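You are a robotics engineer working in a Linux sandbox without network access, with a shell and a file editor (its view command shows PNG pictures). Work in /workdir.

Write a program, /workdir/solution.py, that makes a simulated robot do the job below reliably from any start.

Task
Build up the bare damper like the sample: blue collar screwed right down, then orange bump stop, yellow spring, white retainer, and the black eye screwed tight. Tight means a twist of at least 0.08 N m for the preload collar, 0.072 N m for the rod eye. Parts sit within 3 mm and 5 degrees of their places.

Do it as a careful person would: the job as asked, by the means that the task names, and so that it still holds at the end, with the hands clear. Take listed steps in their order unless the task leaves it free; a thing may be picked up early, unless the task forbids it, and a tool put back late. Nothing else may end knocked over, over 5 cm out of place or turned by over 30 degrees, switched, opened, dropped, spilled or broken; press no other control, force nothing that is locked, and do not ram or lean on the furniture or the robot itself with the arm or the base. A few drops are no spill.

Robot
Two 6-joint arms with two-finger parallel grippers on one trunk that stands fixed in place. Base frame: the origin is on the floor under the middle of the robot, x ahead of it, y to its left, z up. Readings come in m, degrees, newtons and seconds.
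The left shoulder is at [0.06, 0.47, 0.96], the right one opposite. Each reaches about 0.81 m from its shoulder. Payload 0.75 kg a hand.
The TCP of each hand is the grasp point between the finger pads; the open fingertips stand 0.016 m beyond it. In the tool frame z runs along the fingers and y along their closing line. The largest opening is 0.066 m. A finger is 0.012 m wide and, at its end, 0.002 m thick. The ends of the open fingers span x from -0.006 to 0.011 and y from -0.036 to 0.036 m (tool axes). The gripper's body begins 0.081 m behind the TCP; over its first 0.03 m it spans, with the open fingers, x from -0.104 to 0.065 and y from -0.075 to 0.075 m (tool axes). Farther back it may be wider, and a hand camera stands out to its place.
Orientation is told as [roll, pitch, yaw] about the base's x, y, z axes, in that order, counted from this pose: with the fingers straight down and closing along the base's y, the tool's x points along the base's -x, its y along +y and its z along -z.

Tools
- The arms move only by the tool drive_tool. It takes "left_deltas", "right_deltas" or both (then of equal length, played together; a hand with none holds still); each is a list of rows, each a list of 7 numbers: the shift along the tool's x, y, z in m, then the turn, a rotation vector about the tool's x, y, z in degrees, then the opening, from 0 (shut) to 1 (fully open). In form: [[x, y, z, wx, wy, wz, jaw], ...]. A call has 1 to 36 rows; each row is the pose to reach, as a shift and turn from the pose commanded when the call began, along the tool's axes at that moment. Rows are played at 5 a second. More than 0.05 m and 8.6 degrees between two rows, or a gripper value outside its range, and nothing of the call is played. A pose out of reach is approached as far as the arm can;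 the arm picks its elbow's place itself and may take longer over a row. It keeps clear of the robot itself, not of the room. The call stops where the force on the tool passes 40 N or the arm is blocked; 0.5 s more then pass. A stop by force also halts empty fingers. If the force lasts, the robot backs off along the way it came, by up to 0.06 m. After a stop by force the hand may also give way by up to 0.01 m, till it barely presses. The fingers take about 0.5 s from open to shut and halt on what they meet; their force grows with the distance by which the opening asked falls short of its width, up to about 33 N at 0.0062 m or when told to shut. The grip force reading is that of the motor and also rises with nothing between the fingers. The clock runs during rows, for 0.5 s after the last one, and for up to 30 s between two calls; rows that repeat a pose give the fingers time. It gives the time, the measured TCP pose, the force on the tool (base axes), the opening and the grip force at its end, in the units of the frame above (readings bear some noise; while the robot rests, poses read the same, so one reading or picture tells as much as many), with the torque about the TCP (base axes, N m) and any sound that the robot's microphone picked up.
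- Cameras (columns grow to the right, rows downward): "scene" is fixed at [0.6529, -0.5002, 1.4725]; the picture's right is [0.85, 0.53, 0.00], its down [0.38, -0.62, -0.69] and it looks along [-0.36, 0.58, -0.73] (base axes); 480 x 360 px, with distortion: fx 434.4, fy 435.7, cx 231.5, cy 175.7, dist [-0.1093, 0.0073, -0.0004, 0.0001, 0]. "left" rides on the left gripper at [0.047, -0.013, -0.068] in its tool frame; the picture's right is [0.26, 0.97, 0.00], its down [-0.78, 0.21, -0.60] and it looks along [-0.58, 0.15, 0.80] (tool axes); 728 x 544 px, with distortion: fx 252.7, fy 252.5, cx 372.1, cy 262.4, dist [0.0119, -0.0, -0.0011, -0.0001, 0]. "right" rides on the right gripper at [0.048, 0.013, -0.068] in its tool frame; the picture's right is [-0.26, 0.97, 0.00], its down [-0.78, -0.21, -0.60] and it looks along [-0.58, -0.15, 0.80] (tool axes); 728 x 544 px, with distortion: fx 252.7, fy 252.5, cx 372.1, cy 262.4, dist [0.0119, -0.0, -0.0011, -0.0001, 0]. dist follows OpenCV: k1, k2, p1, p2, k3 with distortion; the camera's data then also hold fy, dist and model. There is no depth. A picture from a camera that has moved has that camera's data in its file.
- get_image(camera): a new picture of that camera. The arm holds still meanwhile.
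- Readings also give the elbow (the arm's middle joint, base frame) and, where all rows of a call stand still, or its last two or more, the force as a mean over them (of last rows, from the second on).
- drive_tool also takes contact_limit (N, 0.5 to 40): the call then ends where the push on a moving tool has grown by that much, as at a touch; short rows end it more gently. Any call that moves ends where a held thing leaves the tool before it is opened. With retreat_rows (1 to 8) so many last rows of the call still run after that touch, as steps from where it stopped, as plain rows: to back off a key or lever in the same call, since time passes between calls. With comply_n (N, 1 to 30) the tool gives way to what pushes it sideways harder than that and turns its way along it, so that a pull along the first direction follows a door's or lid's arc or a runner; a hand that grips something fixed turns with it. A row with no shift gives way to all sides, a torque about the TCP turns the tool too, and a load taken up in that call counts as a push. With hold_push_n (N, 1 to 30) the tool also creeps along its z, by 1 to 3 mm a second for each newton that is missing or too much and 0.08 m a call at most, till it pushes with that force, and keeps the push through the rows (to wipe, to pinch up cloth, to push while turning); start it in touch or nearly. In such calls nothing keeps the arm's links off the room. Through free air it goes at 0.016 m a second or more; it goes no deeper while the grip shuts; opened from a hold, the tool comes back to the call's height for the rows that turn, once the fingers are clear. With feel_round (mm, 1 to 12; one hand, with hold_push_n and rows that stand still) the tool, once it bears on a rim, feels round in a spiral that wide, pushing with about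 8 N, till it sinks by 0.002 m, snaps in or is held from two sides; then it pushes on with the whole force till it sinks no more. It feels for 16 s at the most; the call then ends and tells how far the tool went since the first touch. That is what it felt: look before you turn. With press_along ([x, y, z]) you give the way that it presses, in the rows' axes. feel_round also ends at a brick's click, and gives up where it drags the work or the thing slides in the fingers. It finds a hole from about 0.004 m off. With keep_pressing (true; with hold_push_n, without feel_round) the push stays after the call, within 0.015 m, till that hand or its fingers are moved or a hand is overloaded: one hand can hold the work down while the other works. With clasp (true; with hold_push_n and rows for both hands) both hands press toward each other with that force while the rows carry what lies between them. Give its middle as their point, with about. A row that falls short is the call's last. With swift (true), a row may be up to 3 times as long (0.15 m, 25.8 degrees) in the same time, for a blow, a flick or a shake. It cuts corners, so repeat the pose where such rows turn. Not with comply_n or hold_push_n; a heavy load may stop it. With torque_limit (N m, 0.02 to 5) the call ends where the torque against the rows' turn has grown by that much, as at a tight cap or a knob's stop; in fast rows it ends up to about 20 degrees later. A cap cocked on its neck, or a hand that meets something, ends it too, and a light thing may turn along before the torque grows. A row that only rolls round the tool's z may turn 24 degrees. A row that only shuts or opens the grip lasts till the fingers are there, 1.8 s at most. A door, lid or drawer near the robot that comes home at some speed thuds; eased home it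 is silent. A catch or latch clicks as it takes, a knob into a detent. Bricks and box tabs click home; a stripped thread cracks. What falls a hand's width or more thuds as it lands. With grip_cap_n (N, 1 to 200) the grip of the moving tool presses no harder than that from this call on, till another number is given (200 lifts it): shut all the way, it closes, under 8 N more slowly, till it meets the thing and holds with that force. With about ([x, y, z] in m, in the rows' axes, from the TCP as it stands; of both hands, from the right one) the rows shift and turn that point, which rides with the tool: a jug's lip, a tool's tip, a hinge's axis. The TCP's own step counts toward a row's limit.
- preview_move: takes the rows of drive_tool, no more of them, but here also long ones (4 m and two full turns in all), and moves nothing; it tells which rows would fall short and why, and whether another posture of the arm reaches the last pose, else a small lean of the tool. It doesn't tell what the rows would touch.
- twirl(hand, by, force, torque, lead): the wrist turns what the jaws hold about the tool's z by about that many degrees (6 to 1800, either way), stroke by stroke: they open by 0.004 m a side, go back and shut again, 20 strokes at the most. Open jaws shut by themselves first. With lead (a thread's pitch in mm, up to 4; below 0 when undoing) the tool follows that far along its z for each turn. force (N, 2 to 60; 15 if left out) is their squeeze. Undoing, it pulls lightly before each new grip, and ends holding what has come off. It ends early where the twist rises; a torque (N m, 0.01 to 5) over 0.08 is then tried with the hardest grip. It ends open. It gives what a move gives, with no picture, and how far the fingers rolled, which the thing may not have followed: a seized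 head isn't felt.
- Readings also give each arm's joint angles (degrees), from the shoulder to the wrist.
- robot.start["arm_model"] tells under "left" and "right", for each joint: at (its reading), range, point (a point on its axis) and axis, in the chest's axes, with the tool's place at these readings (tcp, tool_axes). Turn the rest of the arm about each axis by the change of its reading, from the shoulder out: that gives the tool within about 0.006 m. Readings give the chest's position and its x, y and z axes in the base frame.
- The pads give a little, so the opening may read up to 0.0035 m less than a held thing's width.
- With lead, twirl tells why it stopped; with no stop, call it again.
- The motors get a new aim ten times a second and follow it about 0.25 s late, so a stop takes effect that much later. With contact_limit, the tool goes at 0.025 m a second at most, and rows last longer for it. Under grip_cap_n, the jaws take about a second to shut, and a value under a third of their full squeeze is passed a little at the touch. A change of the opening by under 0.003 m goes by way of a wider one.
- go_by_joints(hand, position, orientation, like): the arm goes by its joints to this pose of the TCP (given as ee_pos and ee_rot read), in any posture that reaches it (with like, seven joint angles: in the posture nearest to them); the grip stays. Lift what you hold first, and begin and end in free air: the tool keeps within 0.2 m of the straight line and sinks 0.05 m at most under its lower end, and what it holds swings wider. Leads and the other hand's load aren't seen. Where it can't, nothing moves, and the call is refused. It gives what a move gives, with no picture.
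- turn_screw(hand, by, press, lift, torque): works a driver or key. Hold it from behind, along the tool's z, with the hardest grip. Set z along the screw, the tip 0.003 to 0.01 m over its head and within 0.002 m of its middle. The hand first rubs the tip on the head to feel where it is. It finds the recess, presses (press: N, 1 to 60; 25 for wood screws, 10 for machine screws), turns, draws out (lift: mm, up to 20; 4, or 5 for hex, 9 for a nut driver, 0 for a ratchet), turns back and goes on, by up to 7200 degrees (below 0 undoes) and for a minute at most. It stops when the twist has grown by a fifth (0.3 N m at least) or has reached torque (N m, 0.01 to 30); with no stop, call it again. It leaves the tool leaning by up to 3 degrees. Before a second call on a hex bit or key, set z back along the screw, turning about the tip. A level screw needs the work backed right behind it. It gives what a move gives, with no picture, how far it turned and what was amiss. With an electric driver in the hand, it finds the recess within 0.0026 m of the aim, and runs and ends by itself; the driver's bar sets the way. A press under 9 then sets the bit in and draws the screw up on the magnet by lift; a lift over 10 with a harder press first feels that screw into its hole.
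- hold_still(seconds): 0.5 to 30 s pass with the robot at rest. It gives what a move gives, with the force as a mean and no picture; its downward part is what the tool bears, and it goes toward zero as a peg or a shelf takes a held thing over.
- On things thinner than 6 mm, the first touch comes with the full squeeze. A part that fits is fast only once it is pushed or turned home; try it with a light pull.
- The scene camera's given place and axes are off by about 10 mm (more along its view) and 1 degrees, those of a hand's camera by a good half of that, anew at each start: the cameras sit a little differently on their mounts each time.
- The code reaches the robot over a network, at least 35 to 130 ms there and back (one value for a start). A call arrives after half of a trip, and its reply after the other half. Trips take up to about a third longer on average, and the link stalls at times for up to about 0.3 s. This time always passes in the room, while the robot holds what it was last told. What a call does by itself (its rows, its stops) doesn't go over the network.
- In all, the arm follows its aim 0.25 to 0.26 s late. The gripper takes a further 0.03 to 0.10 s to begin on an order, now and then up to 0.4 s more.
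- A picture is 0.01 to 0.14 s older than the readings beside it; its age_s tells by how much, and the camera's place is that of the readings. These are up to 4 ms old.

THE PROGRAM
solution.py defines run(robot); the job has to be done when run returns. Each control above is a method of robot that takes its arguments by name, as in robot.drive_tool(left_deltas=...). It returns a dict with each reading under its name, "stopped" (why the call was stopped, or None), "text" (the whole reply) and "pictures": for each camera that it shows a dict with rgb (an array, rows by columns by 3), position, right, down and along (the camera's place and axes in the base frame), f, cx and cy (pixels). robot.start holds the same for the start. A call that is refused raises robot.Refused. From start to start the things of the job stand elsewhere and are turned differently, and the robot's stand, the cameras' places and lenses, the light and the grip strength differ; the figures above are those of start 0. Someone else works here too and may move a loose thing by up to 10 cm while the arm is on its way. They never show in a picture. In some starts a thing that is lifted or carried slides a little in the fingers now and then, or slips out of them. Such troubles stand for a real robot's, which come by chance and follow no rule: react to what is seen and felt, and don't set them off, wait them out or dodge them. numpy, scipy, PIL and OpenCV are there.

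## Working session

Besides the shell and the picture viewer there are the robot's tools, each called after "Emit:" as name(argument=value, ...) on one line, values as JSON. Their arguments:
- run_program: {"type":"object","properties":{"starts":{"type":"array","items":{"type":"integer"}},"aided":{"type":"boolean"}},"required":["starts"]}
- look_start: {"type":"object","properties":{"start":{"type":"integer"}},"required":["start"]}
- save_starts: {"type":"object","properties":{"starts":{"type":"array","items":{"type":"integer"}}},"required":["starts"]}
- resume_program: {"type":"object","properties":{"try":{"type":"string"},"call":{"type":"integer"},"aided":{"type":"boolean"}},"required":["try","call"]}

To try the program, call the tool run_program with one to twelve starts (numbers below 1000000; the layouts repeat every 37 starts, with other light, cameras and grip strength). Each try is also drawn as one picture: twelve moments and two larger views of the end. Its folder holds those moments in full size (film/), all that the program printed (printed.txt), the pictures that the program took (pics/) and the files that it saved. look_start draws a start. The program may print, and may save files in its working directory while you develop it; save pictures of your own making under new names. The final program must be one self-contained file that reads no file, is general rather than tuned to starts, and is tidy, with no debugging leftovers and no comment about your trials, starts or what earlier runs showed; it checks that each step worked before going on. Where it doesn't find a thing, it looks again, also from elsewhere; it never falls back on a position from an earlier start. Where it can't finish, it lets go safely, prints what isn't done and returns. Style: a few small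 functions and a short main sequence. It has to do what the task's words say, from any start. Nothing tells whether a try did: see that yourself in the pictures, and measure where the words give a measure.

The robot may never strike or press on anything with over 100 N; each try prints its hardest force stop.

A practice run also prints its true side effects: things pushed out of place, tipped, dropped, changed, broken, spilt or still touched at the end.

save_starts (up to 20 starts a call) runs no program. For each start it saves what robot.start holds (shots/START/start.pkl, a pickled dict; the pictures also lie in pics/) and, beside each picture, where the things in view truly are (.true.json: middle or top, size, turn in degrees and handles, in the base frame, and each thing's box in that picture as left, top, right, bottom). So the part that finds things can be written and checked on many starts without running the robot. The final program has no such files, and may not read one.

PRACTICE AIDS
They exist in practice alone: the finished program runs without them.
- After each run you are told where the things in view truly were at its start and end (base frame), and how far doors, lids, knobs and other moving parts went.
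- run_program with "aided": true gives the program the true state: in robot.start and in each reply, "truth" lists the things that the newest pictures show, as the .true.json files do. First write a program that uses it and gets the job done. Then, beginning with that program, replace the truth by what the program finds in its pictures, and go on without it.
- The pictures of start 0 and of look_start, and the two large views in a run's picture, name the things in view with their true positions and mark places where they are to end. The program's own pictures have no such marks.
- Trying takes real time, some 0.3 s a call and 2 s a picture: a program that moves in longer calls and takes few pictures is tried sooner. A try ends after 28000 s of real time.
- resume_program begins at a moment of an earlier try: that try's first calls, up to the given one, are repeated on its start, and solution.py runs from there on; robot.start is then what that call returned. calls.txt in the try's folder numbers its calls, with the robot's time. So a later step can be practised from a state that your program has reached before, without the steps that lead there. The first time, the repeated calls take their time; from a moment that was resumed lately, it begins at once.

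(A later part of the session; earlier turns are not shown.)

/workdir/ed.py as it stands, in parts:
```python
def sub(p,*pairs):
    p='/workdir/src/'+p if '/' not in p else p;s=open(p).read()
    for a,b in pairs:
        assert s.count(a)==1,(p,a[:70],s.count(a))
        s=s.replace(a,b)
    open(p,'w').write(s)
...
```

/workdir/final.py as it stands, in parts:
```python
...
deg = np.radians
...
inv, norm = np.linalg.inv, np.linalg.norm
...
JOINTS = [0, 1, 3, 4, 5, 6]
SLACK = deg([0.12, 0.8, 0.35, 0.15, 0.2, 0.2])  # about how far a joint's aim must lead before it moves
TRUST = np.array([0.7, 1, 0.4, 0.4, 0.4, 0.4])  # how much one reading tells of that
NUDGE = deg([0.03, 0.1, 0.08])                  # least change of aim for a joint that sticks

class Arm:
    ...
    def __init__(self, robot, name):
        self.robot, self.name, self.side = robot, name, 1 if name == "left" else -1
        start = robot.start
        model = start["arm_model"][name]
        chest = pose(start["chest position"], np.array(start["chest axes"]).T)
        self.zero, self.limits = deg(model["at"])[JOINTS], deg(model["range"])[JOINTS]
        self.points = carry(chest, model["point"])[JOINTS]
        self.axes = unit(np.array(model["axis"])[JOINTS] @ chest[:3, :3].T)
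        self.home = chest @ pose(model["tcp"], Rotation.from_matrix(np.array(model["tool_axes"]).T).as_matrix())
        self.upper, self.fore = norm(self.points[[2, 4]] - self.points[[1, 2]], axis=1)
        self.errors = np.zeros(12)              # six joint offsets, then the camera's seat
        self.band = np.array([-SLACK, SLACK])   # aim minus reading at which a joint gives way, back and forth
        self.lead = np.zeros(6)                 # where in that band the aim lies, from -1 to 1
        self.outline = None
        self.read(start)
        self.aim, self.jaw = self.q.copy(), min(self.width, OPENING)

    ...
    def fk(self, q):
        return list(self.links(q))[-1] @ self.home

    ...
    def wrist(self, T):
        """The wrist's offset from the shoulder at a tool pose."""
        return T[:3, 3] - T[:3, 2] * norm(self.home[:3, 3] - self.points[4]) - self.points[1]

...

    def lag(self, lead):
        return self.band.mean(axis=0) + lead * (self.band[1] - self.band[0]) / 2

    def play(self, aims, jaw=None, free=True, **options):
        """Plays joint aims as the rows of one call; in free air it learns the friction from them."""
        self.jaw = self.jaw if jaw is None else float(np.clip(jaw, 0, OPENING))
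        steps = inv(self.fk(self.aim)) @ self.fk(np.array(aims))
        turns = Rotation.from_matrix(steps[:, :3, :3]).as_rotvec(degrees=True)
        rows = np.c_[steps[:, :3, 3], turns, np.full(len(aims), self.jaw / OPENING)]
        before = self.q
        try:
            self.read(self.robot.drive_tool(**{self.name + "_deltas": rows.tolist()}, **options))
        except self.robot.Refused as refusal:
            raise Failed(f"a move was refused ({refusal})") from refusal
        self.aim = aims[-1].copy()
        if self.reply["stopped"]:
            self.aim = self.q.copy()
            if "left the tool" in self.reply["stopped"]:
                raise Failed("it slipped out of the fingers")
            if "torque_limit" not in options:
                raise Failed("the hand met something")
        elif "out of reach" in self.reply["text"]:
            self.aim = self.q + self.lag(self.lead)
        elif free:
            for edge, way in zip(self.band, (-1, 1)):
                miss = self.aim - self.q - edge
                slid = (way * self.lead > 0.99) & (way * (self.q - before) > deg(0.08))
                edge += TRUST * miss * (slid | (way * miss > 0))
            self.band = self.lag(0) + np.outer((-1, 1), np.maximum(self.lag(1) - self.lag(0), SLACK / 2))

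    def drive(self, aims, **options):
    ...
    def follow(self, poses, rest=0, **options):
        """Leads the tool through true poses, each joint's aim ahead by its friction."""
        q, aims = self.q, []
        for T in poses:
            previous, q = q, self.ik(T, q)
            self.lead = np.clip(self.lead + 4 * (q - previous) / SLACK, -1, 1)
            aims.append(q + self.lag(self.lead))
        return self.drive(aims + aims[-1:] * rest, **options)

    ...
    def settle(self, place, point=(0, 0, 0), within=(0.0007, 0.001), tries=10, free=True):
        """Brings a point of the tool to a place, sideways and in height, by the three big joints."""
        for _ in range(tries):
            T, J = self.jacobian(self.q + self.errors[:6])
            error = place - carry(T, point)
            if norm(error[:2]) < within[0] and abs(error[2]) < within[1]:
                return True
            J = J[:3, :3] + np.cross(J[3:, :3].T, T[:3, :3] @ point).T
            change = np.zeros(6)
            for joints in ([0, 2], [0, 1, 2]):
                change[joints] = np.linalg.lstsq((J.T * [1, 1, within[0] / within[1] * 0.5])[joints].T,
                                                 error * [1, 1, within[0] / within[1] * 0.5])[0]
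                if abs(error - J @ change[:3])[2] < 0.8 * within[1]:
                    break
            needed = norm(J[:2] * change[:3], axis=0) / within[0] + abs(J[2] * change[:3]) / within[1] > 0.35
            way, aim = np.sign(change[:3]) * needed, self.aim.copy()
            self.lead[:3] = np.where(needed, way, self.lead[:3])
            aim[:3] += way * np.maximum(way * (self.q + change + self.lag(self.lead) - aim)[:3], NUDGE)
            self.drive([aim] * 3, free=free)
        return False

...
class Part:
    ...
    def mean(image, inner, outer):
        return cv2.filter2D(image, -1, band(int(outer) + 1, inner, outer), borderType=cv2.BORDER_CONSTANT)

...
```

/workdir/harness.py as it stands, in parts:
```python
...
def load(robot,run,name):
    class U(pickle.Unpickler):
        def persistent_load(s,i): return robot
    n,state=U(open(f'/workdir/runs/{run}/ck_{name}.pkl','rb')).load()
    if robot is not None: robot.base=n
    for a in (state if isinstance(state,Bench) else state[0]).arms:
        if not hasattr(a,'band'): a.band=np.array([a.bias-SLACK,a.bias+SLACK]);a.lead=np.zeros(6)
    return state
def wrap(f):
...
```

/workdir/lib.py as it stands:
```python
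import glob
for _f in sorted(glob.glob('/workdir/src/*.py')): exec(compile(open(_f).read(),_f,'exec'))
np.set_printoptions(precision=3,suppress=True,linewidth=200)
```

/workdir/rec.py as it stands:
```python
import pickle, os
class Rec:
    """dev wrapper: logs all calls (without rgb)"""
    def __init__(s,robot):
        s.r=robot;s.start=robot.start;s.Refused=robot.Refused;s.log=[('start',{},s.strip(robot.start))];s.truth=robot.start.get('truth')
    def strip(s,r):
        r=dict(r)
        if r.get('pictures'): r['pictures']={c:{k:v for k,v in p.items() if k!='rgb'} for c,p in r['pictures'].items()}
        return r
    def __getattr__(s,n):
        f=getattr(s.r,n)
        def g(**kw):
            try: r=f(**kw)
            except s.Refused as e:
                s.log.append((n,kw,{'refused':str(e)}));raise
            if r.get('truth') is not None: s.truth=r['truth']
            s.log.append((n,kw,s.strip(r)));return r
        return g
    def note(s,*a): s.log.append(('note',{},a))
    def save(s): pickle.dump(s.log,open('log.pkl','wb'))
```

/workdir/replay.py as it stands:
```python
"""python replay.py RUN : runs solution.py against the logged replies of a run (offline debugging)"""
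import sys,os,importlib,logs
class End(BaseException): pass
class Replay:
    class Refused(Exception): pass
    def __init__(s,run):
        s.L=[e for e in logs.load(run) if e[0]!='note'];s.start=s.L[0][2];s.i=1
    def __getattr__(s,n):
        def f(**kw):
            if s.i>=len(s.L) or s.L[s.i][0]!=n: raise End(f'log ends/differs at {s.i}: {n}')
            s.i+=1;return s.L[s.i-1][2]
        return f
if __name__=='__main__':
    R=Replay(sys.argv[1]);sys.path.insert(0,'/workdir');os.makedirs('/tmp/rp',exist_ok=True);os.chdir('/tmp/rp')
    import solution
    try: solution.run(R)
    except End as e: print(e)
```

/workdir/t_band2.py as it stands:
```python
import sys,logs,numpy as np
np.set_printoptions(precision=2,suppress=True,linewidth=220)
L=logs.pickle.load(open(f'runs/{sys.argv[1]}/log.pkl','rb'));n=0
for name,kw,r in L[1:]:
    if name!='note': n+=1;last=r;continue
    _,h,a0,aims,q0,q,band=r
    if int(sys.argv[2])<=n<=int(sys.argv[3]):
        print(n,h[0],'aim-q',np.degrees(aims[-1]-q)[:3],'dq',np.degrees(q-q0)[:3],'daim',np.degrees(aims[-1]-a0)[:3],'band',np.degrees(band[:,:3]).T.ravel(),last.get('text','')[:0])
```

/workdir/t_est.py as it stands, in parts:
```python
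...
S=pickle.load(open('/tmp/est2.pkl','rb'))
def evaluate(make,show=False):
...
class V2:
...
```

```bash
cd /workdir && cat > t_est3.py <<'EOF'
from t_est import *
print(*evaluate(lambda:V2([.6,.3,.4,.3,.3,.3],[.03,.4,.1,.03,.03,.03],[.8,.3,.5,.4,.4,.4]),True))
# edge values of j2, j3 against reach
import collections
for name,seq in S[:16]:
    P=[(r['wr'],*np.degrees(r['aims'][-1]-r['q'])[1:3],*np.sign(r['aims'][-1]-r['aims'][max(0,len(r['aims'])-7)])[1:3]) for r in seq[:60] if r['free'] and len(r['aims'])>7 and abs(r['q']-r['q0'])[1]>deg(3)]
    P=np.array(P);up=P[P[:,3]<0];dn=P[P[:,3]>0]
    print(name[5:],'up',[(round(a,2),round(b,1)) for a,b in sorted(up[:,:2].tolist())],'down',[(round(a,2),round(b,1)) for a,b in sorted(dn[:,:2].tolist())][::2])
EOF
python t_est3.py; python t_band2.py 034_start78 246 254
```

```text
(np.float64(11.18992979839466), np.float64(1.709193835710564), 3, 'runs/033_start66r', 229)
(np.float64(11.10418974075627), np.float64(1.7016572497540758), 3, 'runs/034_start74r', 258)
(np.float64(10.018196340340289), np.float64(4.413885279253678), 9, 'runs/036_start88r', 222)
(np.float64(9.58217872130387), np.float64(0.2935481921170708), 3, 'runs/034_start74r', 259)
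(np.float64(8.683155990368725), np.float64(15.806583420894874), 9, 'runs/036_start89r', 57)
(np.float64(8.388373854472617), np.float64(1.6015881483517727), 9, 'runs/036_start94r', 251)
(np.float64(7.909342039620751), np.float64(22.268859981132316), 9, 'runs/034_start66r', 50)
(np.float64(7.889342857524783), np.float64(13.076431170212375), 9, 'runs/034_start66r', 232)
(np.float64(7.791872008385481), np.float64(2.4062819114951357), 9, 'runs/034_start78r', 243)
(np.float64(7.779414242573212), np.float64(1.9198273226723206), 3, 'runs/034_start66r', 229)
(np.float64(7.621953998496795), np.float64(20.712031679628836), 9, 'runs/035_start86r', 50)
(np.float64(7.398212178688466), np.float64(0.6202178243412857), 3, 'runs/036_start88r', 214)
 | n1802 xy [ 0.98  2.23  5.46 10.02] z [ 0.83  3.28 13.74 22.27] | n2796 xy [ 0.93  1.96  3.59 11.19] z [ 0.9   2.92  6.5  10.34] 2.091858357632509 5.616366282566898
033_start39l up [(0.21, -0.5), (0.21, -0.5), (0.25, -0.7)] down [(0.32, 0.9), (0.5, 0.5), (0.53, 0.2), (0.55, 0.8)]
033_start39r up [(0.2, -0.6), (0.21, -0.3), (0.25, -0.9), (0.32, -1.2), (0.55, -3.2)] down [(0.41, 0.3), (0.51, 0.6), (0.54, 0.4), (0.55, 0.5), (0.56, -0.7)]
033_start57l up [(0.2, 0.3), (0.21, -0.2), (0.25, -0.3)] down [(0.31, 1.8), (0.5, 0.9), (0.53, 0.9), (0.55, 0.9)]
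033_start57r up [(0.21, -0.4), (0.25, -0.6), (0.32, -0.8), (0.42, -1.6)] down [(0.41, 0.2), (0.42, 0.6), (0.42, 0.5), (0.52, -0.1), (0.54, 0.0)]
033_start66l up [(0.2, -0.3), (0.21, -0.4), (0.21, -0.2), (0.25, -0.7), (0.51, -1.9)] down [(0.32, 1.1), (0.5, 0.7), (0.52, 0.8), (0.54, 0.5)]
033_start66r up [(0.21, -0.2), (0.25, -0.8), (0.32, -0.9), (0.56, -2.7)] down [(0.41, 0.6), (0.51, 0.5), (0.53, 0.1), (0.55, 0.1), (0.56, 0.2)]
033_start68l up [(0.2, 0.1), (0.2, -0.2), (0.2, -0.3), (0.21, -0.1), (0.21, -0.5), (0.25, -0.7), (0.3, -0.6), (0.48, -1.4)] down [(0.21, 1.2), (0.31, 1.3), (0.39, 0.9), (0.43, 1.2), (0.48, 1.1), (0.48, 1.0), (0.49, 0.4), (0.52, 0.5), (0.53, 0.5), (0.54, 0.1), (0.55, 0.6), (0.56, 1.0)]
033_start68r up [(0.2, -0.6), (0.21, -0.3), (0.25, -0.8), (0.28, -0.6), (0.32, -0.8), (0.5, -2.0)] down [(0.21, 0.8), (0.41, 0.4), (0.47, 0.5), (0.47, 0.3), (0.48, 0.5), (0.49, 0.5), (0.5, 0.6), (0.52, 0.2), (0.53, 0.3), (0.55, 0.1)]
033_start69l up [(0.25, -0.7), (0.44, -1.7)] down [(0.32, 0.7), (0.44, 0.7), (0.44, 0.6), (0.47, 0.4), (0.52, 0.3), (0.54, 0.1)]
033_start69r up [(0.21, 0.1), (0.21, -0.2), (0.25, -0.5), (0.32, -0.7), (0.34, -0.8), (0.34, -1.0)] down [(0.34, 0.9), (0.34, 0.8), (0.5, 0.8), (0.5, 0.6), (0.53, 0.8), (0.55, 0.4)]
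033_start71l up [(0.21, -0.0), (0.21, -0.0), (0.25, -0.6)] down [(0.32, 0.8), (0.5, 0.6), (0.53, 0.5), (0.55, 0.7)]
033_start71r up [(0.21, -0.3), (0.25, -0.8), (0.32, -0.8), (0.43, -1.7)] down [(0.41, 0.5), (0.43, 0.5), (0.43, 0.3), (0.51, 0.5), (0.54, 0.5)]
033_start72l up [(0.2, 0.2), (0.21, 0.2), (0.21, 0.1), (0.25, -0.5)] down [(0.21, 1.2), (0.31, 1.4), (0.41, 1.0), (0.48, 0.9), (0.5, 0.6), (0.52, 0.8), (0.54, 0.9)]
033_start72r up [(0.2, -0.7), (0.21, -0.3), (0.25, -0.6), (0.28, -0.5), (0.32, -1.3), (0.49, -1.9)] down [(0.2, 0.9), (0.41, 0.5), (0.48, 0.2), (0.49, 0.7), (0.49, 0.7), (0.5, 0.5), (0.52, 0.4), (0.54, 0.3), (0.56, 0.2), (0.56, 0.1)]
033_start73l up [(0.2, -0.1), (0.21, -0.1), (0.21, -0.4), (0.25, -0.5)] down [(0.21, 1.1), (0.31, 1.2), (0.41, 0.9), (0.48, 0.8), (0.5, 0.6), (0.52, 1.0), (0.54, 0.4)]
033_start73r up [(0.21, -0.4), (0.25, -0.6), (0.31, -0.5), (0.46, -1.6)] down [(0.41, 0.6), (0.46, 0.5), (0.46, 0.4), (0.52, 0.2), (0.54, -0.2)]
246 r aim-q [-0.1   0.93 -0.78] dq [ -4.6   13.18 -18.63] daim [ -4.96  15.15 -18.96] band [ 0.01  1.4  -1.05  0.93 -0.61  0.65] 
247 r aim-q [-0.09  0.78  0.11] dq [-0.27  1.18  2.4 ] daim [-0.26  1.04  3.29] band [-0.06  1.4  -1.05  0.78 -0.61  0.43] 
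248 r aim-q [-0.05  0.64  0.44] dq [-0.11  0.63  0.26] daim [-0.07  0.49  0.59] band [-0.05  1.4  -1.05  0.64 -0.61  0.43] 
250 r aim-q [ 0.01  0.66 -0.49] dq [-0.06  0.85 -0.61] daim [ 0.    0.87 -1.54] band [-0.05  1.4  -1.05  0.66 -0.56  0.43] 
251 r aim-q [0.14 0.64 0.3 ] dq [-0.13  0.02  0.31] daim [0.  0.  1.1] band [ 0.08  1.4  -1.05  0.66 -0.56  0.38] 
252 r aim-q [ 0.16  0.66 -0.53] dq [ 1.4  -0.02 -0.24] daim [ 1.42  0.   -1.06] band [ 0.08  0.54 -1.05  0.66 -0.55  0.38] 
253 r aim-q [0.01 0.63 0.22] dq [-1.14  0.03  0.29] daim [-1.29  0.    1.04] band [ 0.03  0.54 -1.05  0.66 -0.55  0.32] 
254 r aim-q [ 0.11  0.64 -0.3 ] dq [-0.14 -0.01 -0.4 ] daim [-0.05  0.   -0.92] band [ 0.08  0.54 -1.05  0.66 -0.45  0.32] 
```

```bash
cd /workdir && python t_band2.py 033_start66 224 237 | cut -c1-150; python t_band2.py 034_start74 255 266| cut -c1-150; cat > t_est4.py <<'EOF'
from t_est import *
class V3(V2):
    def __init__(s,gd,gw,gl,k=(0,0,0,0),**o):
        super().__init__(gd,gw,gl,**o);s.k=k;s.c0=s.c.copy();s.f=np.ones(6)
    def band(s,r):
        x=r['wr']-0.5
        s.c=s.c0+deg([0,s.k[0]*x,s.k[2]*x,0,0,0]);s.base=s.w0+deg([0,s.k[1]*x,s.k[3]*x,0,0,0]);s.w=s.base*s.f
        return s.c-s.w,s.c+s.w
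    def update(s,r,lag,lead):
        way=np.sign(lag-s.c);way=np.where(abs(lead)>0.99,np.sign(lead),way)
        miss=lag-s.c-way*s.w;slid=(way*lead>0.99)&(way*(r['q']-r['q0'])>deg(0.08));hit=slid|(way*miss>0)
        s.E-=r['N']@((s.gl if len(r['aims'])>4 else s.gd)*miss*hit)
        s.f=np.clip(s.f+s.gw*way*miss*hit/s.base,.5,2)
if __name__=='__main__':
  for gd,gw,gl in (([.6,.3,.4,.3,.3,.3],[.03,.4,.1,.03,.03,.03],[.8,.3,.5,.4,.4,.4]),([.7,.4,.4,.4,.4,.4],[.03,.3,.1,.03,.03,.03],[.7,.4,.4,.4,.4,.4]),([.7,.5,.5,.4,.4,.4],[0,.2,.1,0,0,0],[.7,.5,.5,.4,.4,.4]),([.5]*6,[0,.2,0,0,0,0],[.5]*6)):
    for k,c,w in(((0,0,0,0),-.55,1.1),((-3.9,2.6,0,0),-.8,1.3),((-3.0,2.2,0,0),-.75,1.25)):
        print(gd,gw,k,'\n   ',*evaluate(lambda:V3(gd,gw,gl,k,c=deg([0,c,0,0,0,0]),w0=deg([.13,w,.42,.17,.2,.2]))))
EOF
python t_est4.py
```

```text
225 r aim-q [-0.14  0.79  0.42] dq [-0.12  2.16  0.01] daim [-0.09  2.24  0.06] band [-0.13  1.21 -0.01  0.79 -0.41  0.34] 
227 r aim-q [-0.12  0.83 -0.58] dq [-0.01  1.1  -0.54] daim [ 0.    1.13 -1.54] band [-0.13  1.21 -0.01  0.83 -0.48  0.34] 
228 r aim-q [-0.04  0.81  0.39] dq [-0.08  0.02  0.09] daim [0.   0.   1.06] band [-0.07  1.21 -0.01  0.83 -0.48  0.36] 
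229 r aim-q [ 0.99 -0.12  0.49] dq [ 0.25 -0.05  0.11] daim [ 1.28 -0.98  0.22] band [-0.07  1.06 -0.12  0.83 -0.48  0.41] 
230 r aim-q [-0.16  0.01  0.26] dq [-0.01 -0.13  0.31] daim [-1.16  0.    0.08] band [-0.13  1.06  0.01  0.83 -0.48  0.35] 
231 r aim-q [-0.25  0.03  0.41] dq [-0.   -0.01  0.02] daim [-0.1   0.    0.17] band [-0.21  1.06  0.01  0.83 -0.48  0.37] 
232 r aim-q [-0.34  0.04  0.42] dq [ 0.01 -0.02  0.07] daim [-0.09  0.    0.08] band [-0.3   1.06  0.01  0.83 -0.48  0.39] 
233 r aim-q [-0.42  0.06  0.42] dq [-0.01 -0.02  0.  ] daim [-0.09  0.    0.  ] band [-0.39  1.06  0.01  0.83 -0.48  0.4 ] 
234 r aim-q [-0.07  0.04 -0.29] dq [-0.42  0.01 -0.22] daim [-0.07  0.   -0.93] band [-0.16  1.06  0.01  0.83 -0.4   0.4 ] 
235 r aim-q [ 0.07  0.06 -0.31] dq [ 1.16 -0.01 -0.2 ] daim [ 1.31  0.   -0.22] band [-0.16  0.37  0.01  0.83 -0.36  0.4 ] 
236 r aim-q [0.02 0.05 0.51] dq [-1.04  0.01  0.  ] daim [-1.1   0.    0.82] band [-0.04  0.37  0.01  0.83 -0.36  0.45] 
237 r aim-q [0.03 0.06 0.48] dq [-0.01 -0.    0.04] daim [0. 0. 0.] band [-0.04  0.37  0.01  0.83 -0.36  0.45] 
256 r aim-q [0.02 0.49 0.19] dq [ 0.01  1.02 -0.97] daim [-0.05  0.98 -1.77] band [ 0.04  1.83 -0.26  0.54 -0.22  0.8 ] 
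257 r aim-q [0.04 0.45 0.88] dq [-0.02  0.04  0.53] daim [0.   0.   1.22] band [ 0.04  1.83 -0.26  0.54 -0.22  0.83] 
258 r aim-q [ 1.3  -0.3   0.87] dq [ 0.58 -0.15  0.32] daim [ 1.84 -0.9   0.31] band [ 0.04  1.46 -0.3   0.54 -0.22  0.85] 
259 r aim-q [-0.24 -0.28  0.86] dq [-0.2  -0.02  0.11] daim [-1.74  0.    0.1 ] band [-0.16  1.46 -0.3   0.54 -0.22  0.85] 
260 r aim-q [-0.47 -0.29  0.92] dq [-0.11  0.01  0.02] daim [-0.34  0.    0.08] band [-0.38  1.46 -0.3   0.54 -0.22  0.88] 
261 r aim-q [-0.64 -0.24  0.88] dq [-0.05 -0.05  0.04] daim [-0.22  0.    0.  ] band [-0.56  1.46 -0.3   0.54 -0.22  0.88] 
262 r aim-q [-0.65 -0.24  0.88] dq [-0.12  0.    0.  ] daim [-0.13  0.    0.  ] band [-0.62  1.46 -0.3   0.54 -0.22  0.88] 
263 r aim-q [ 0.1  -0.2   0.14] dq [-0.81 -0.04 -0.44] daim [-0.06  0.   -1.18] band [-0.12  1.46 -0.3   0.54 -0.08  0.88] 
264 r aim-q [ 0.42 -0.21  0.83] dq [1.7  0.01 0.36] daim [2.03 0.   1.05] band [-0.12  0.73 -0.3   0.54 -0.08  0.86] 
265 r aim-q [-0.02 -0.14  0.1 ] dq [-1.05 -0.06 -0.22] daim [-1.5   0.   -0.95] band [-0.05  0.73 -0.3   0.54 -0.01  0.86] 
266 r aim-q [ 0.06 -0.18  0.19] dq [-0.08  0.03 -0.1 ] daim [0. 0. 0.] band [-0.05  0.73 -0.3   0.54 -0.01  0.86] 
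[0.6, 0.3, 0.4, 0.3, 0.3, 0.3] [0.03, 0.4, 0.1, 0.03, 0.03, 0.03] (0, 0, 0, 0) 
     | n1802 xy [ 0.98  2.23  5.46 10.02] z [ 0.83  3.28 13.74 22.27] | n2796 xy [ 0.93  1.96  3.59 11.19] z [ 0.9   2.92  6.5  10.34] 2.091858357632508 5.6163662825668945
[0.6, 0.3, 0.4, 0.3, 0.3, 0.3] [0.03, 0.4, 0.1, 0.03, 0.03, 0.03] (-3.9, 2.6, 0, 0) 
     | n1802 xy [0.98 2.07 4.18 9.46] z [ 0.81  3.02  7.32 12.72] | n2796 xy [ 0.94  1.97  3.61 11.23] z [ 0.89  2.97  6.86 11.66] 1.9155158615036376 3.7509717299564156
[0.6, 0.3, 0.4, 0.3, 0.3, 0.3] [0.03, 0.4, 0.1, 0.03, 0.03, 0.03] (-3.0, 2.2, 0, 0) 
     | n1802 xy [0.98 2.1  4.48 9.67] z [ 0.81  3.18  8.76 15.03] | n2796 xy [ 0.94  1.96  3.55 11.22] z [ 0.9   2.98  6.35 11.47] 1.9340036975381325 3.9196797124518055
[0.7, 0.4, 0.4, 0.4, 0.4, 0.4] [0.03, 0.3, 0.1, 0.03, 0.03, 0.03] (0, 0, 0, 0) 
     | n1802 xy [ 0.94  2.17  5.43 10.41] z [ 0.87  3.12 14.45 21.84] | n2796 xy [ 0.91  1.95  3.48 11.24] z [ 0.91  2.81  5.9  10.07] 2.045236852171622 5.3975924743931785
[0.7, 0.4, 0.4, 0.4, 0.4, 0.4] [0.03, 0.3, 0.1, 0.03, 0.03, 0.03] (-3.9, 2.6, 0, 0) 
     | n1802 xy [0.93 2.   4.07 9.58] z [ 0.85  3.02  6.92 10.71] | n2796 xy [ 0.94  2.    3.49 11.26] z [ 0.89  3.03  6.6  11.7 ] 1.8807989528127547 3.6707460317031124
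[0.7, 0.4, 0.4, 0.4, 0.4, 0.4] [0.03, 0.3, 0.1, 0.03, 0.03, 0.03] (-3.0, 2.2, 0, 0) 
     | n1802 xy [0.92 2.05 4.35 9.85] z [ 0.88  3.07  8.93 16.08] | n2796 xy [ 0.94  1.98  3.47 11.29] z [ 0.89  2.99  6.37 11.69] 1.8962229868952285 3.8282033138827867
[0.7, 0.5, 0.5, 0.4, 0.4, 0.4] [0, 0.2, 0.1, 0, 0, 0] (0, 0, 0, 0) 
     | n1802 xy [ 0.97  2.19  5.59 10.21] z [ 0.8   3.27 14.32 22.01] | n2796 xy [ 0.91  1.92  3.46 10.75] z [ 0.9   2.92  5.58 10.65] 2.0402965791297767 5.610552777596664
[0.7, 0.5, 0.5, 0.4, 0.4, 0.4] [0, 0.2, 0.1, 0, 0, 0] (-3.9, 2.6, 0, 0) 
     | n1802 xy [0.96 2.05 4.27 9.66] z [ 0.77  2.88  6.34 10.69] | n2796 xy [ 0.9   1.92  3.56 10.76] z [ 0.86  3.    6.52 11.95] 1.8385277379045102 3.4165305113431055
[0.7, 0.5, 0.5, 0.4, 0.4, 0.4] [0, 0.2, 0.1, 0, 0, 0] (-3.0, 2.2, 0, 0) 
     | n1802 xy [0.97 2.05 4.8  9.89] z [ 0.79  2.96  8.42 14.1 ] | n2796 xy [ 0.91  1.92  3.54 10.74] z [ 0.86  2.97  5.97 11.95] 1.8655618306959842 3.640408527472862
[0.5, 0.5, 0.5, 0.5, 0.5, 0.5] [0, 0.2, 0, 0, 0, 0] (0, 0, 0, 0) 
     | n1802 xy [0.91 2.04 5.22 9.97] z [ 0.85  3.28 13.98 21.89] | n2796 xy [ 0.94  1.98  3.78 10.5 ] z [0.93 3.1  6.14 9.18] 1.9426949922318324 5.643883085113914
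[0.5, 0.5, 0.5, 0.5, 0.5, 0.5] [0, 0.2, 0, 0, 0, 0] (-3.9, 2.6, 0, 0) 
     | n1802 xy [0.88 1.93 3.73 9.43] z [0.81 2.75 6.42 9.86] | n2796 xy [ 0.95  1.99  3.8  10.52] z [ 0.88  3.03  6.55 11.04] 1.7777386962643535 3.475965863946286
[0.5, 0.5, 0.5, 0.5, 0.5, 0.5] [0, 0.2, 0, 0, 0, 0] (-3.0, 2.2, 0, 0) 
     | n1802 xy [0.88 1.95 3.97 9.64] z [ 0.8   2.97  8.06 14.56] | n2796 xy [ 0.95  1.99  3.8  10.52] z [ 0.88  3.11  6.04 11.04] 1.7969951028187063 3.6541297584943013
```

```bash
cd /workdir && grep -n "SLACK\|\.band\|lag(\|TRUST" src/*.py harness.py | grep -v "^src/20" ; cat > t_est5.py <<'EOF'
from t_est4 import *
for gd in (.4,.5,.6):
  for gw in (.07,.15,.25):
    print(gd,gw,*evaluate(lambda:V3([gd]*6,[gw]*6,[gd]*6,(-3.9,2.6,0,0),c=deg([0,-.78,0,0,0,0]),w0=deg([.13,1.32,.42,.17,.2,.2]))))
for k in ((-3.9,2.6,0,0),(-3.9,2.6,0,.4),(-3.9,2.6,.5,0),(-3.9,2.6,-.5,0),(-4.5,3,0,0)):
    print(k,*evaluate(lambda:V3([.5]*6,[.15]*6,[.5]*6,k,c=deg([0,-.78,0,0,0,0]),w0=deg([.13,1.32,.42,.17,.2,.2]))))
for w in ([.1,1.32,.42],[.16,1.32,.42],[.13,1.15,.42],[.13,1.32,.35],[.13,1.32,.5]):
    print(w,*evaluate(lambda:V3([.5]*6,[.15]*6,[.5]*6,(-3.9,2.6,0,0),c=deg([0,-.78,0,0,0,0]),w0=deg([*w,.17,.2,.2]))))
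EOF
python t_est5.py | cut -c1-220
```

```text
src/70_hold.py:79:        aim = np.r_[arm.aim[0], (arm.q + arm.lag(arm.lead))[1:3], arm.aim[3:]]
harness.py:24:        if not hasattr(a,'band'): a.band=np.array([a.bias-SLACK,a.bias+SLACK]);a.lead=np.zeros(6)
harness.py:58:    if isinstance(s.robot,Rec): s.robot.note('drive',s.name,a0,np.array(aims),q0,s.q.copy(),s.band.copy())
0.4 0.07  | n1802 xy [0.88 1.9  3.72 9.63] z [0.69 2.44 5.18 9.08] | n2796 xy [ 0.94  1.97  3.68 11.81] z [0.87 3.06 5.91 9.5 ] 1.759170045298318 2.928689100180381
0.4 0.15  | n1802 xy [0.91 2.01 3.92 9.22] z [ 0.72  2.73  5.55 10.2 ] | n2796 xy [ 0.96  2.06  3.85 11.63] z [ 0.9   3.1   6.33 10.28] 1.8854467941236766 3.2559370952346396
0.4 0.25  | n1802 xy [0.94 2.08 4.24 9.13] z [ 0.77  3.09  6.27 10.4 ] | n2796 xy [ 0.96  2.18  4.01 11.48] z [ 0.91  3.12  6.65 11.24] 2.0413014028290255 3.6705791370468153
0.5 0.07  | n1802 xy [0.9  1.96 3.8  9.91] z [0.68 2.46 5.35 9.12] | n2796 xy [ 0.93  1.92  3.58 11.78] z [ 0.86  3.03  5.89 10.26] 1.7722510960997844 2.899092482702831
0.5 0.15  | n1802 xy [0.93 2.07 4.01 9.61] z [ 0.72  2.82  6.35 10.12] | n2796 xy [ 0.94  2.08  3.81 11.64] z [ 0.85  3.08  6.24 11.35] 1.9191534275870603 3.2983068780674136
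0.5 0.25  | n1802 xy [ 1.    2.17  4.37 10.55] z [ 0.78  3.16  7.08 10.52] | n2796 xy [ 0.95  2.2   3.9  11.48] z [ 0.9   3.16  6.49 12.18] 2.1056613402710056 3.8128200011915885
0.6 0.07  | n1802 xy [ 0.93  2.02  3.78 10.36] z [0.7  2.49 5.47 8.98] | n2796 xy [ 0.92  1.93  3.51 11.72] z [ 0.85  3.04  5.93 11.61] 1.8262944197528252 3.002065058781326
0.6 0.15  | n1802 xy [ 0.98  2.15  4.27 10.53] z [ 0.73  2.89  6.46 10.16] | n2796 xy [ 0.93  2.08  3.68 11.7 ] z [ 0.87  3.15  6.39 12.33] 1.9937331403190766 3.452314557866635
0.6 0.25  | n1802 xy [ 1.03  2.24  4.61 10.93] z [ 0.8   3.32  7.99 11.07] | n2796 xy [ 0.95  2.22  3.9  11.53] z [ 0.87  3.25  6.57 12.77] 2.2083130980685697 4.056265446949283
(-3.9, 2.6, 0, 0)  | n1802 xy [0.93 2.07 4.01 9.61] z [ 0.72  2.82  6.35 10.12] | n2796 xy [ 0.94  2.08  3.81 11.64] z [ 0.85  3.08  6.24 11.35] 1.9191534275870603 3.2983068780674136
(-3.9, 2.6, 0, 0.4)  | n1802 xy [0.93 2.07 4.08 9.75] z [ 0.72  2.86  6.34 10.17] | n2796 xy [ 0.95  2.1   3.89 11.63] z [ 0.86  3.14  6.41 11.51] 1.9445246410668815 3.35510723972566
(-3.9, 2.6, 0.5, 0)  | n1802 xy [0.92 2.05 4.01 9.58] z [0.71 2.77 6.2  9.87] | n2796 xy [ 0.94  2.07  3.83 11.62] z [ 0.86  3.07  6.19 11.39] 1.8981500388308137 3.2320133160345854
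(-3.9, 2.6, -0.5, 0)  | n1802 xy [0.93 2.11 4.04 9.69] z [ 0.75  3.    6.33 10.33] | n2796 xy [ 0.94  2.07  3.74 11.65] z [ 0.86  3.13  6.39 11.45] 1.9519104990805647 3.3921169303731102
(-4.5, 3, 0, 0)  | n1802 xy [ 0.93  2.03  4.   10.13] z [ 0.73  2.8   6.87 11.68] | n2796 xy [ 0.93  2.08  3.8  11.64] z [ 0.85  3.04  6.3  11.32] 1.9163920105340333 3.4412962095770303
[0.1, 1.32, 0.42]  | n1802 xy [0.93 2.08 4.01 9.6 ] z [ 0.72  2.82  6.35 10.12] | n2796 xy [ 0.94  2.08  3.85 11.88] z [ 0.85  3.08  6.24 11.35] 1.9350180962894297 3.2983067421263854
[0.16, 1.32, 0.42]  | n1802 xy [0.92 2.08 4.01 9.61] z [ 0.72  2.82  6.35 10.12] | n2796 xy [ 0.93  2.07  3.81 11.37] z [ 0.85  3.08  6.24 11.35] 1.9034962609309312 3.2983070063484665
[0.13, 1.15, 0.42]  | n1802 xy [ 0.93  2.05  4.03 10.41] z [0.75 2.85 6.46 9.96] | n2796 xy [ 0.93  2.07  3.8  11.64] z [ 0.86  3.04  6.26 11.3 ] 1.9223980050879146 3.338620273923896
[0.13, 1.32, 0.35]  | n1802 xy [0.93 2.09 4.07 9.61] z [ 0.73  2.86  5.94 10.09] | n2796 xy [ 0.94  2.07  3.79 11.64] z [ 0.86  3.06  6.24 11.08] 1.9238520332362097 3.2843651265942464
[0.13, 1.32, 0.5]  | n1802 xy [0.92 2.04 3.99 9.6 ] z [ 0.72  2.82  6.02 10.1 ] | n2796 xy [ 0.94  2.08  3.84 11.64] z [ 0.85  3.13  6.35 11.59] 1.9162539902010554 3.30078190078008
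```

```bash
cd /workdir && cat > /tmp/e.py <<'EOF'
import sys; sys.path.insert(0,'/workdir')
from ed import *
sub('20_arm.py',
("""SLACK = deg([0.12, 0.8, 0.35, 0.15, 0.2, 0.2])  # about how far a joint's aim must lead before it moves
TRUST = np.array([0.7, 1, 0.4, 0.4, 0.4, 0.4])  # how much one reading tells of that
""","""SLACK = deg([0.13, 0.8, 0.4, 0.17, 0.2, 0.2])   # about how far a joint's aim must lead before it moves
SAG, DRAG = deg([-3.9, 2.6])                    # the shoulder's sag and further slack for each metre of reach
"""),
("""        self.band = np.array([-SLACK, SLACK])   # aim minus reading at which a joint gives way, back and forth
        self.lead = np.zeros(6)                 # where in that band the aim lies, from -1 to 1
""","""        self.friction = np.ones(6)              # each joint's slack as a multiple of the usual one
        self.lead = np.zeros(6)                 # where in its slack the aim lies, from -1 to 1
"""),
("""    def lag(self, lead):
        return self.band.mean(axis=0) + lead * (self.band[1] - self.band[0]) / 2
""","""    def slack(self, q):
        \"\"\"The middle and half the width of the range of aims at which the joints stay at these readings.\"\"\"
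        reach = np.eye(6)[1] * (norm(self.wrist(self.fk(q))[:2]) - 0.3)
        return q + SAG * reach, self.friction * (SLACK + DRAG * reach)

    def aim_for(self, q):
        middle, half = self.slack(q)
        return middle + self.lead * half

    def learn(self, moved):
        \"\"\"Corrects the aim, which drifts from row to row, and the friction by where a free move has ended.\"\"\"
        middle, half = self.slack(self.q)
        slid = (abs(self.lead) > 0.99) & (self.lead * moved > deg(0.08))
        lead = np.where(slid, self.lead, np.clip((self.aim - middle) / half, -1, 1))
        miss = self.aim - middle - lead * half
        self.aim -= 0.5 * miss
        self.friction = np.clip(self.friction * (1 + 0.07 * lead * miss / half), 0.5, 2)
"""),
("""        \"\"\"Plays joint aims as the rows of one call; in free air it learns the friction from them.\"\"\"
""","""        \"\"\"Plays joint aims as the rows of one call; `free` tells that the hand touches nothing.\"\"\"
"""),
("""            self.aim = self.q + self.lag(self.lead)
""","""            self.aim = self.aim_for(self.q)
"""),
("""            for edge, way in zip(self.band, (-1, 1)):
                miss = self.aim - self.q - edge
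                slid = (way * self.lead > 0.99) & (way * (self.q - before) > deg(0.08))
                edge += TRUST * miss * (slid | (way * miss > 0))
            self.band = self.lag(0) + np.outer((-1, 1), np.maximum(self.lag(1) - self.lag(0), SLACK / 2))
""","""            self.learn(self.q - before)
"""),
("aims.append(q + self.lag(self.lead))","aims.append(self.aim_for(q))"),
("(self.q + change + self.lag(self.lead) - aim)[:3]","(self.aim_for(self.q + change) - aim)[:3]"))
sub('70_hold.py',("(arm.q + arm.lag(arm.lead))[1:3]","arm.aim_for(arm.q)[1:3]"))
sub('./harness.py',
("""    for a in (state if isinstance(state,Bench) else state[0]).arms:
        if not hasattr(a,'band'): a.band=np.array([a.bias-SLACK,a.bias+SLACK]);a.lead=np.zeros(6)
""",""),
("""q0,s.q.copy(),s.band.copy())""","""q0,s.q.copy(),(lambda m,h:np.array([m-s.q-h,m-s.q+h]))(*s.slack(s.q)))"""))
EOF
python /tmp/e.py && python build.py && awk 'length>120' final.py; sed -n 95,150p src/20_arm.py
```

```text
/workdir/final.py 1378 lines
        T, J = self.jacobian(q)
        self.q = q + np.linalg.pinv(J[:3]) @ (reply[self.name + "_ee_pos"] - T[:3, 3])
        self.width, self.reply = reply[self.name + "_grip_width"], reply

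    @property
    def tool(self):
        return self.fk(self.q + self.errors[:6])

    def slack(self, q):
        """The middle and half the width of the range of aims at which the joints stay at these readings."""
        reach = np.eye(6)[1] * (norm(self.wrist(self.fk(q))[:2]) - 0.3)
        return q + SAG * reach, self.friction * (SLACK + DRAG * reach)

    def aim_for(self, q):
        middle, half = self.slack(q)
        return middle + self.lead * half

    def learn(self, moved):
        """Corrects the aim, which drifts from row to row, and the friction by where a free move has ended."""
        middle, half = self.slack(self.q)
        slid = (abs(self.lead) > 0.99) & (self.lead * moved > deg(0.08))
        lead = np.where(slid, self.lead, np.clip((self.aim - middle) / half, -1, 1))
        miss = self.aim - middle - lead * half
        self.aim -= 0.5 * miss
        self.friction = np.clip(self.friction * (1 + 0.07 * lead * miss / half), 0.5, 2)

    def play(self, aims, jaw=None, free=True, **options):
        """Plays joint aims as the rows of one call; `free` tells that the hand touches nothing."""
        self.jaw = self.jaw if jaw is None else float(np.clip(jaw, 0, OPENING))
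        steps = inv(self.fk(self.aim)) @ self.fk(np.array(aims))
        turns = Rotation.from_matrix(steps[:, :3, :3]).as_rotvec(degrees=True)
        rows = np.c_[steps[:, :3, 3], turns, np.full(len(aims), self.jaw / OPENING)]
        before = self.q
        try:
            self.read(self.robot.drive_tool(**{self.name + "_deltas": rows.tolist()}, **options))
        except self.robot.Refused as refusal:
            raise Failed(f"a move was refused ({refusal})") from refusal
        self.aim = aims[-1].copy()
        if self.reply["stopped"]:
            self.aim = self.q.copy()
            if "left the tool" in self.reply["stopped"]:
                raise Failed("it slipped out of the fingers")
            if "torque_limit" not in options:
                raise Failed("the hand met something")
        elif "out of reach" in self.reply["text"]:
            self.aim = self.aim_for(self.q)
        elif free:
            self.learn(self.q - before)

    def drive(self, aims, **options):
        """Goes through joint aims, in rows and calls that are short enough; True if a torque stopped it."""
        rows = []
        for last, aim in itertools.pairwise([self.aim, *aims]):
            size = gap(self.fk(aim), self.fk(last))
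            count = int(max(norm(size[:3]) / 0.045, norm(size[3:]) / deg(8), abs(aim - last).max() / deg(16))) + 1
            rows += list(np.linspace(last, aim, count + 1)[1:])
```

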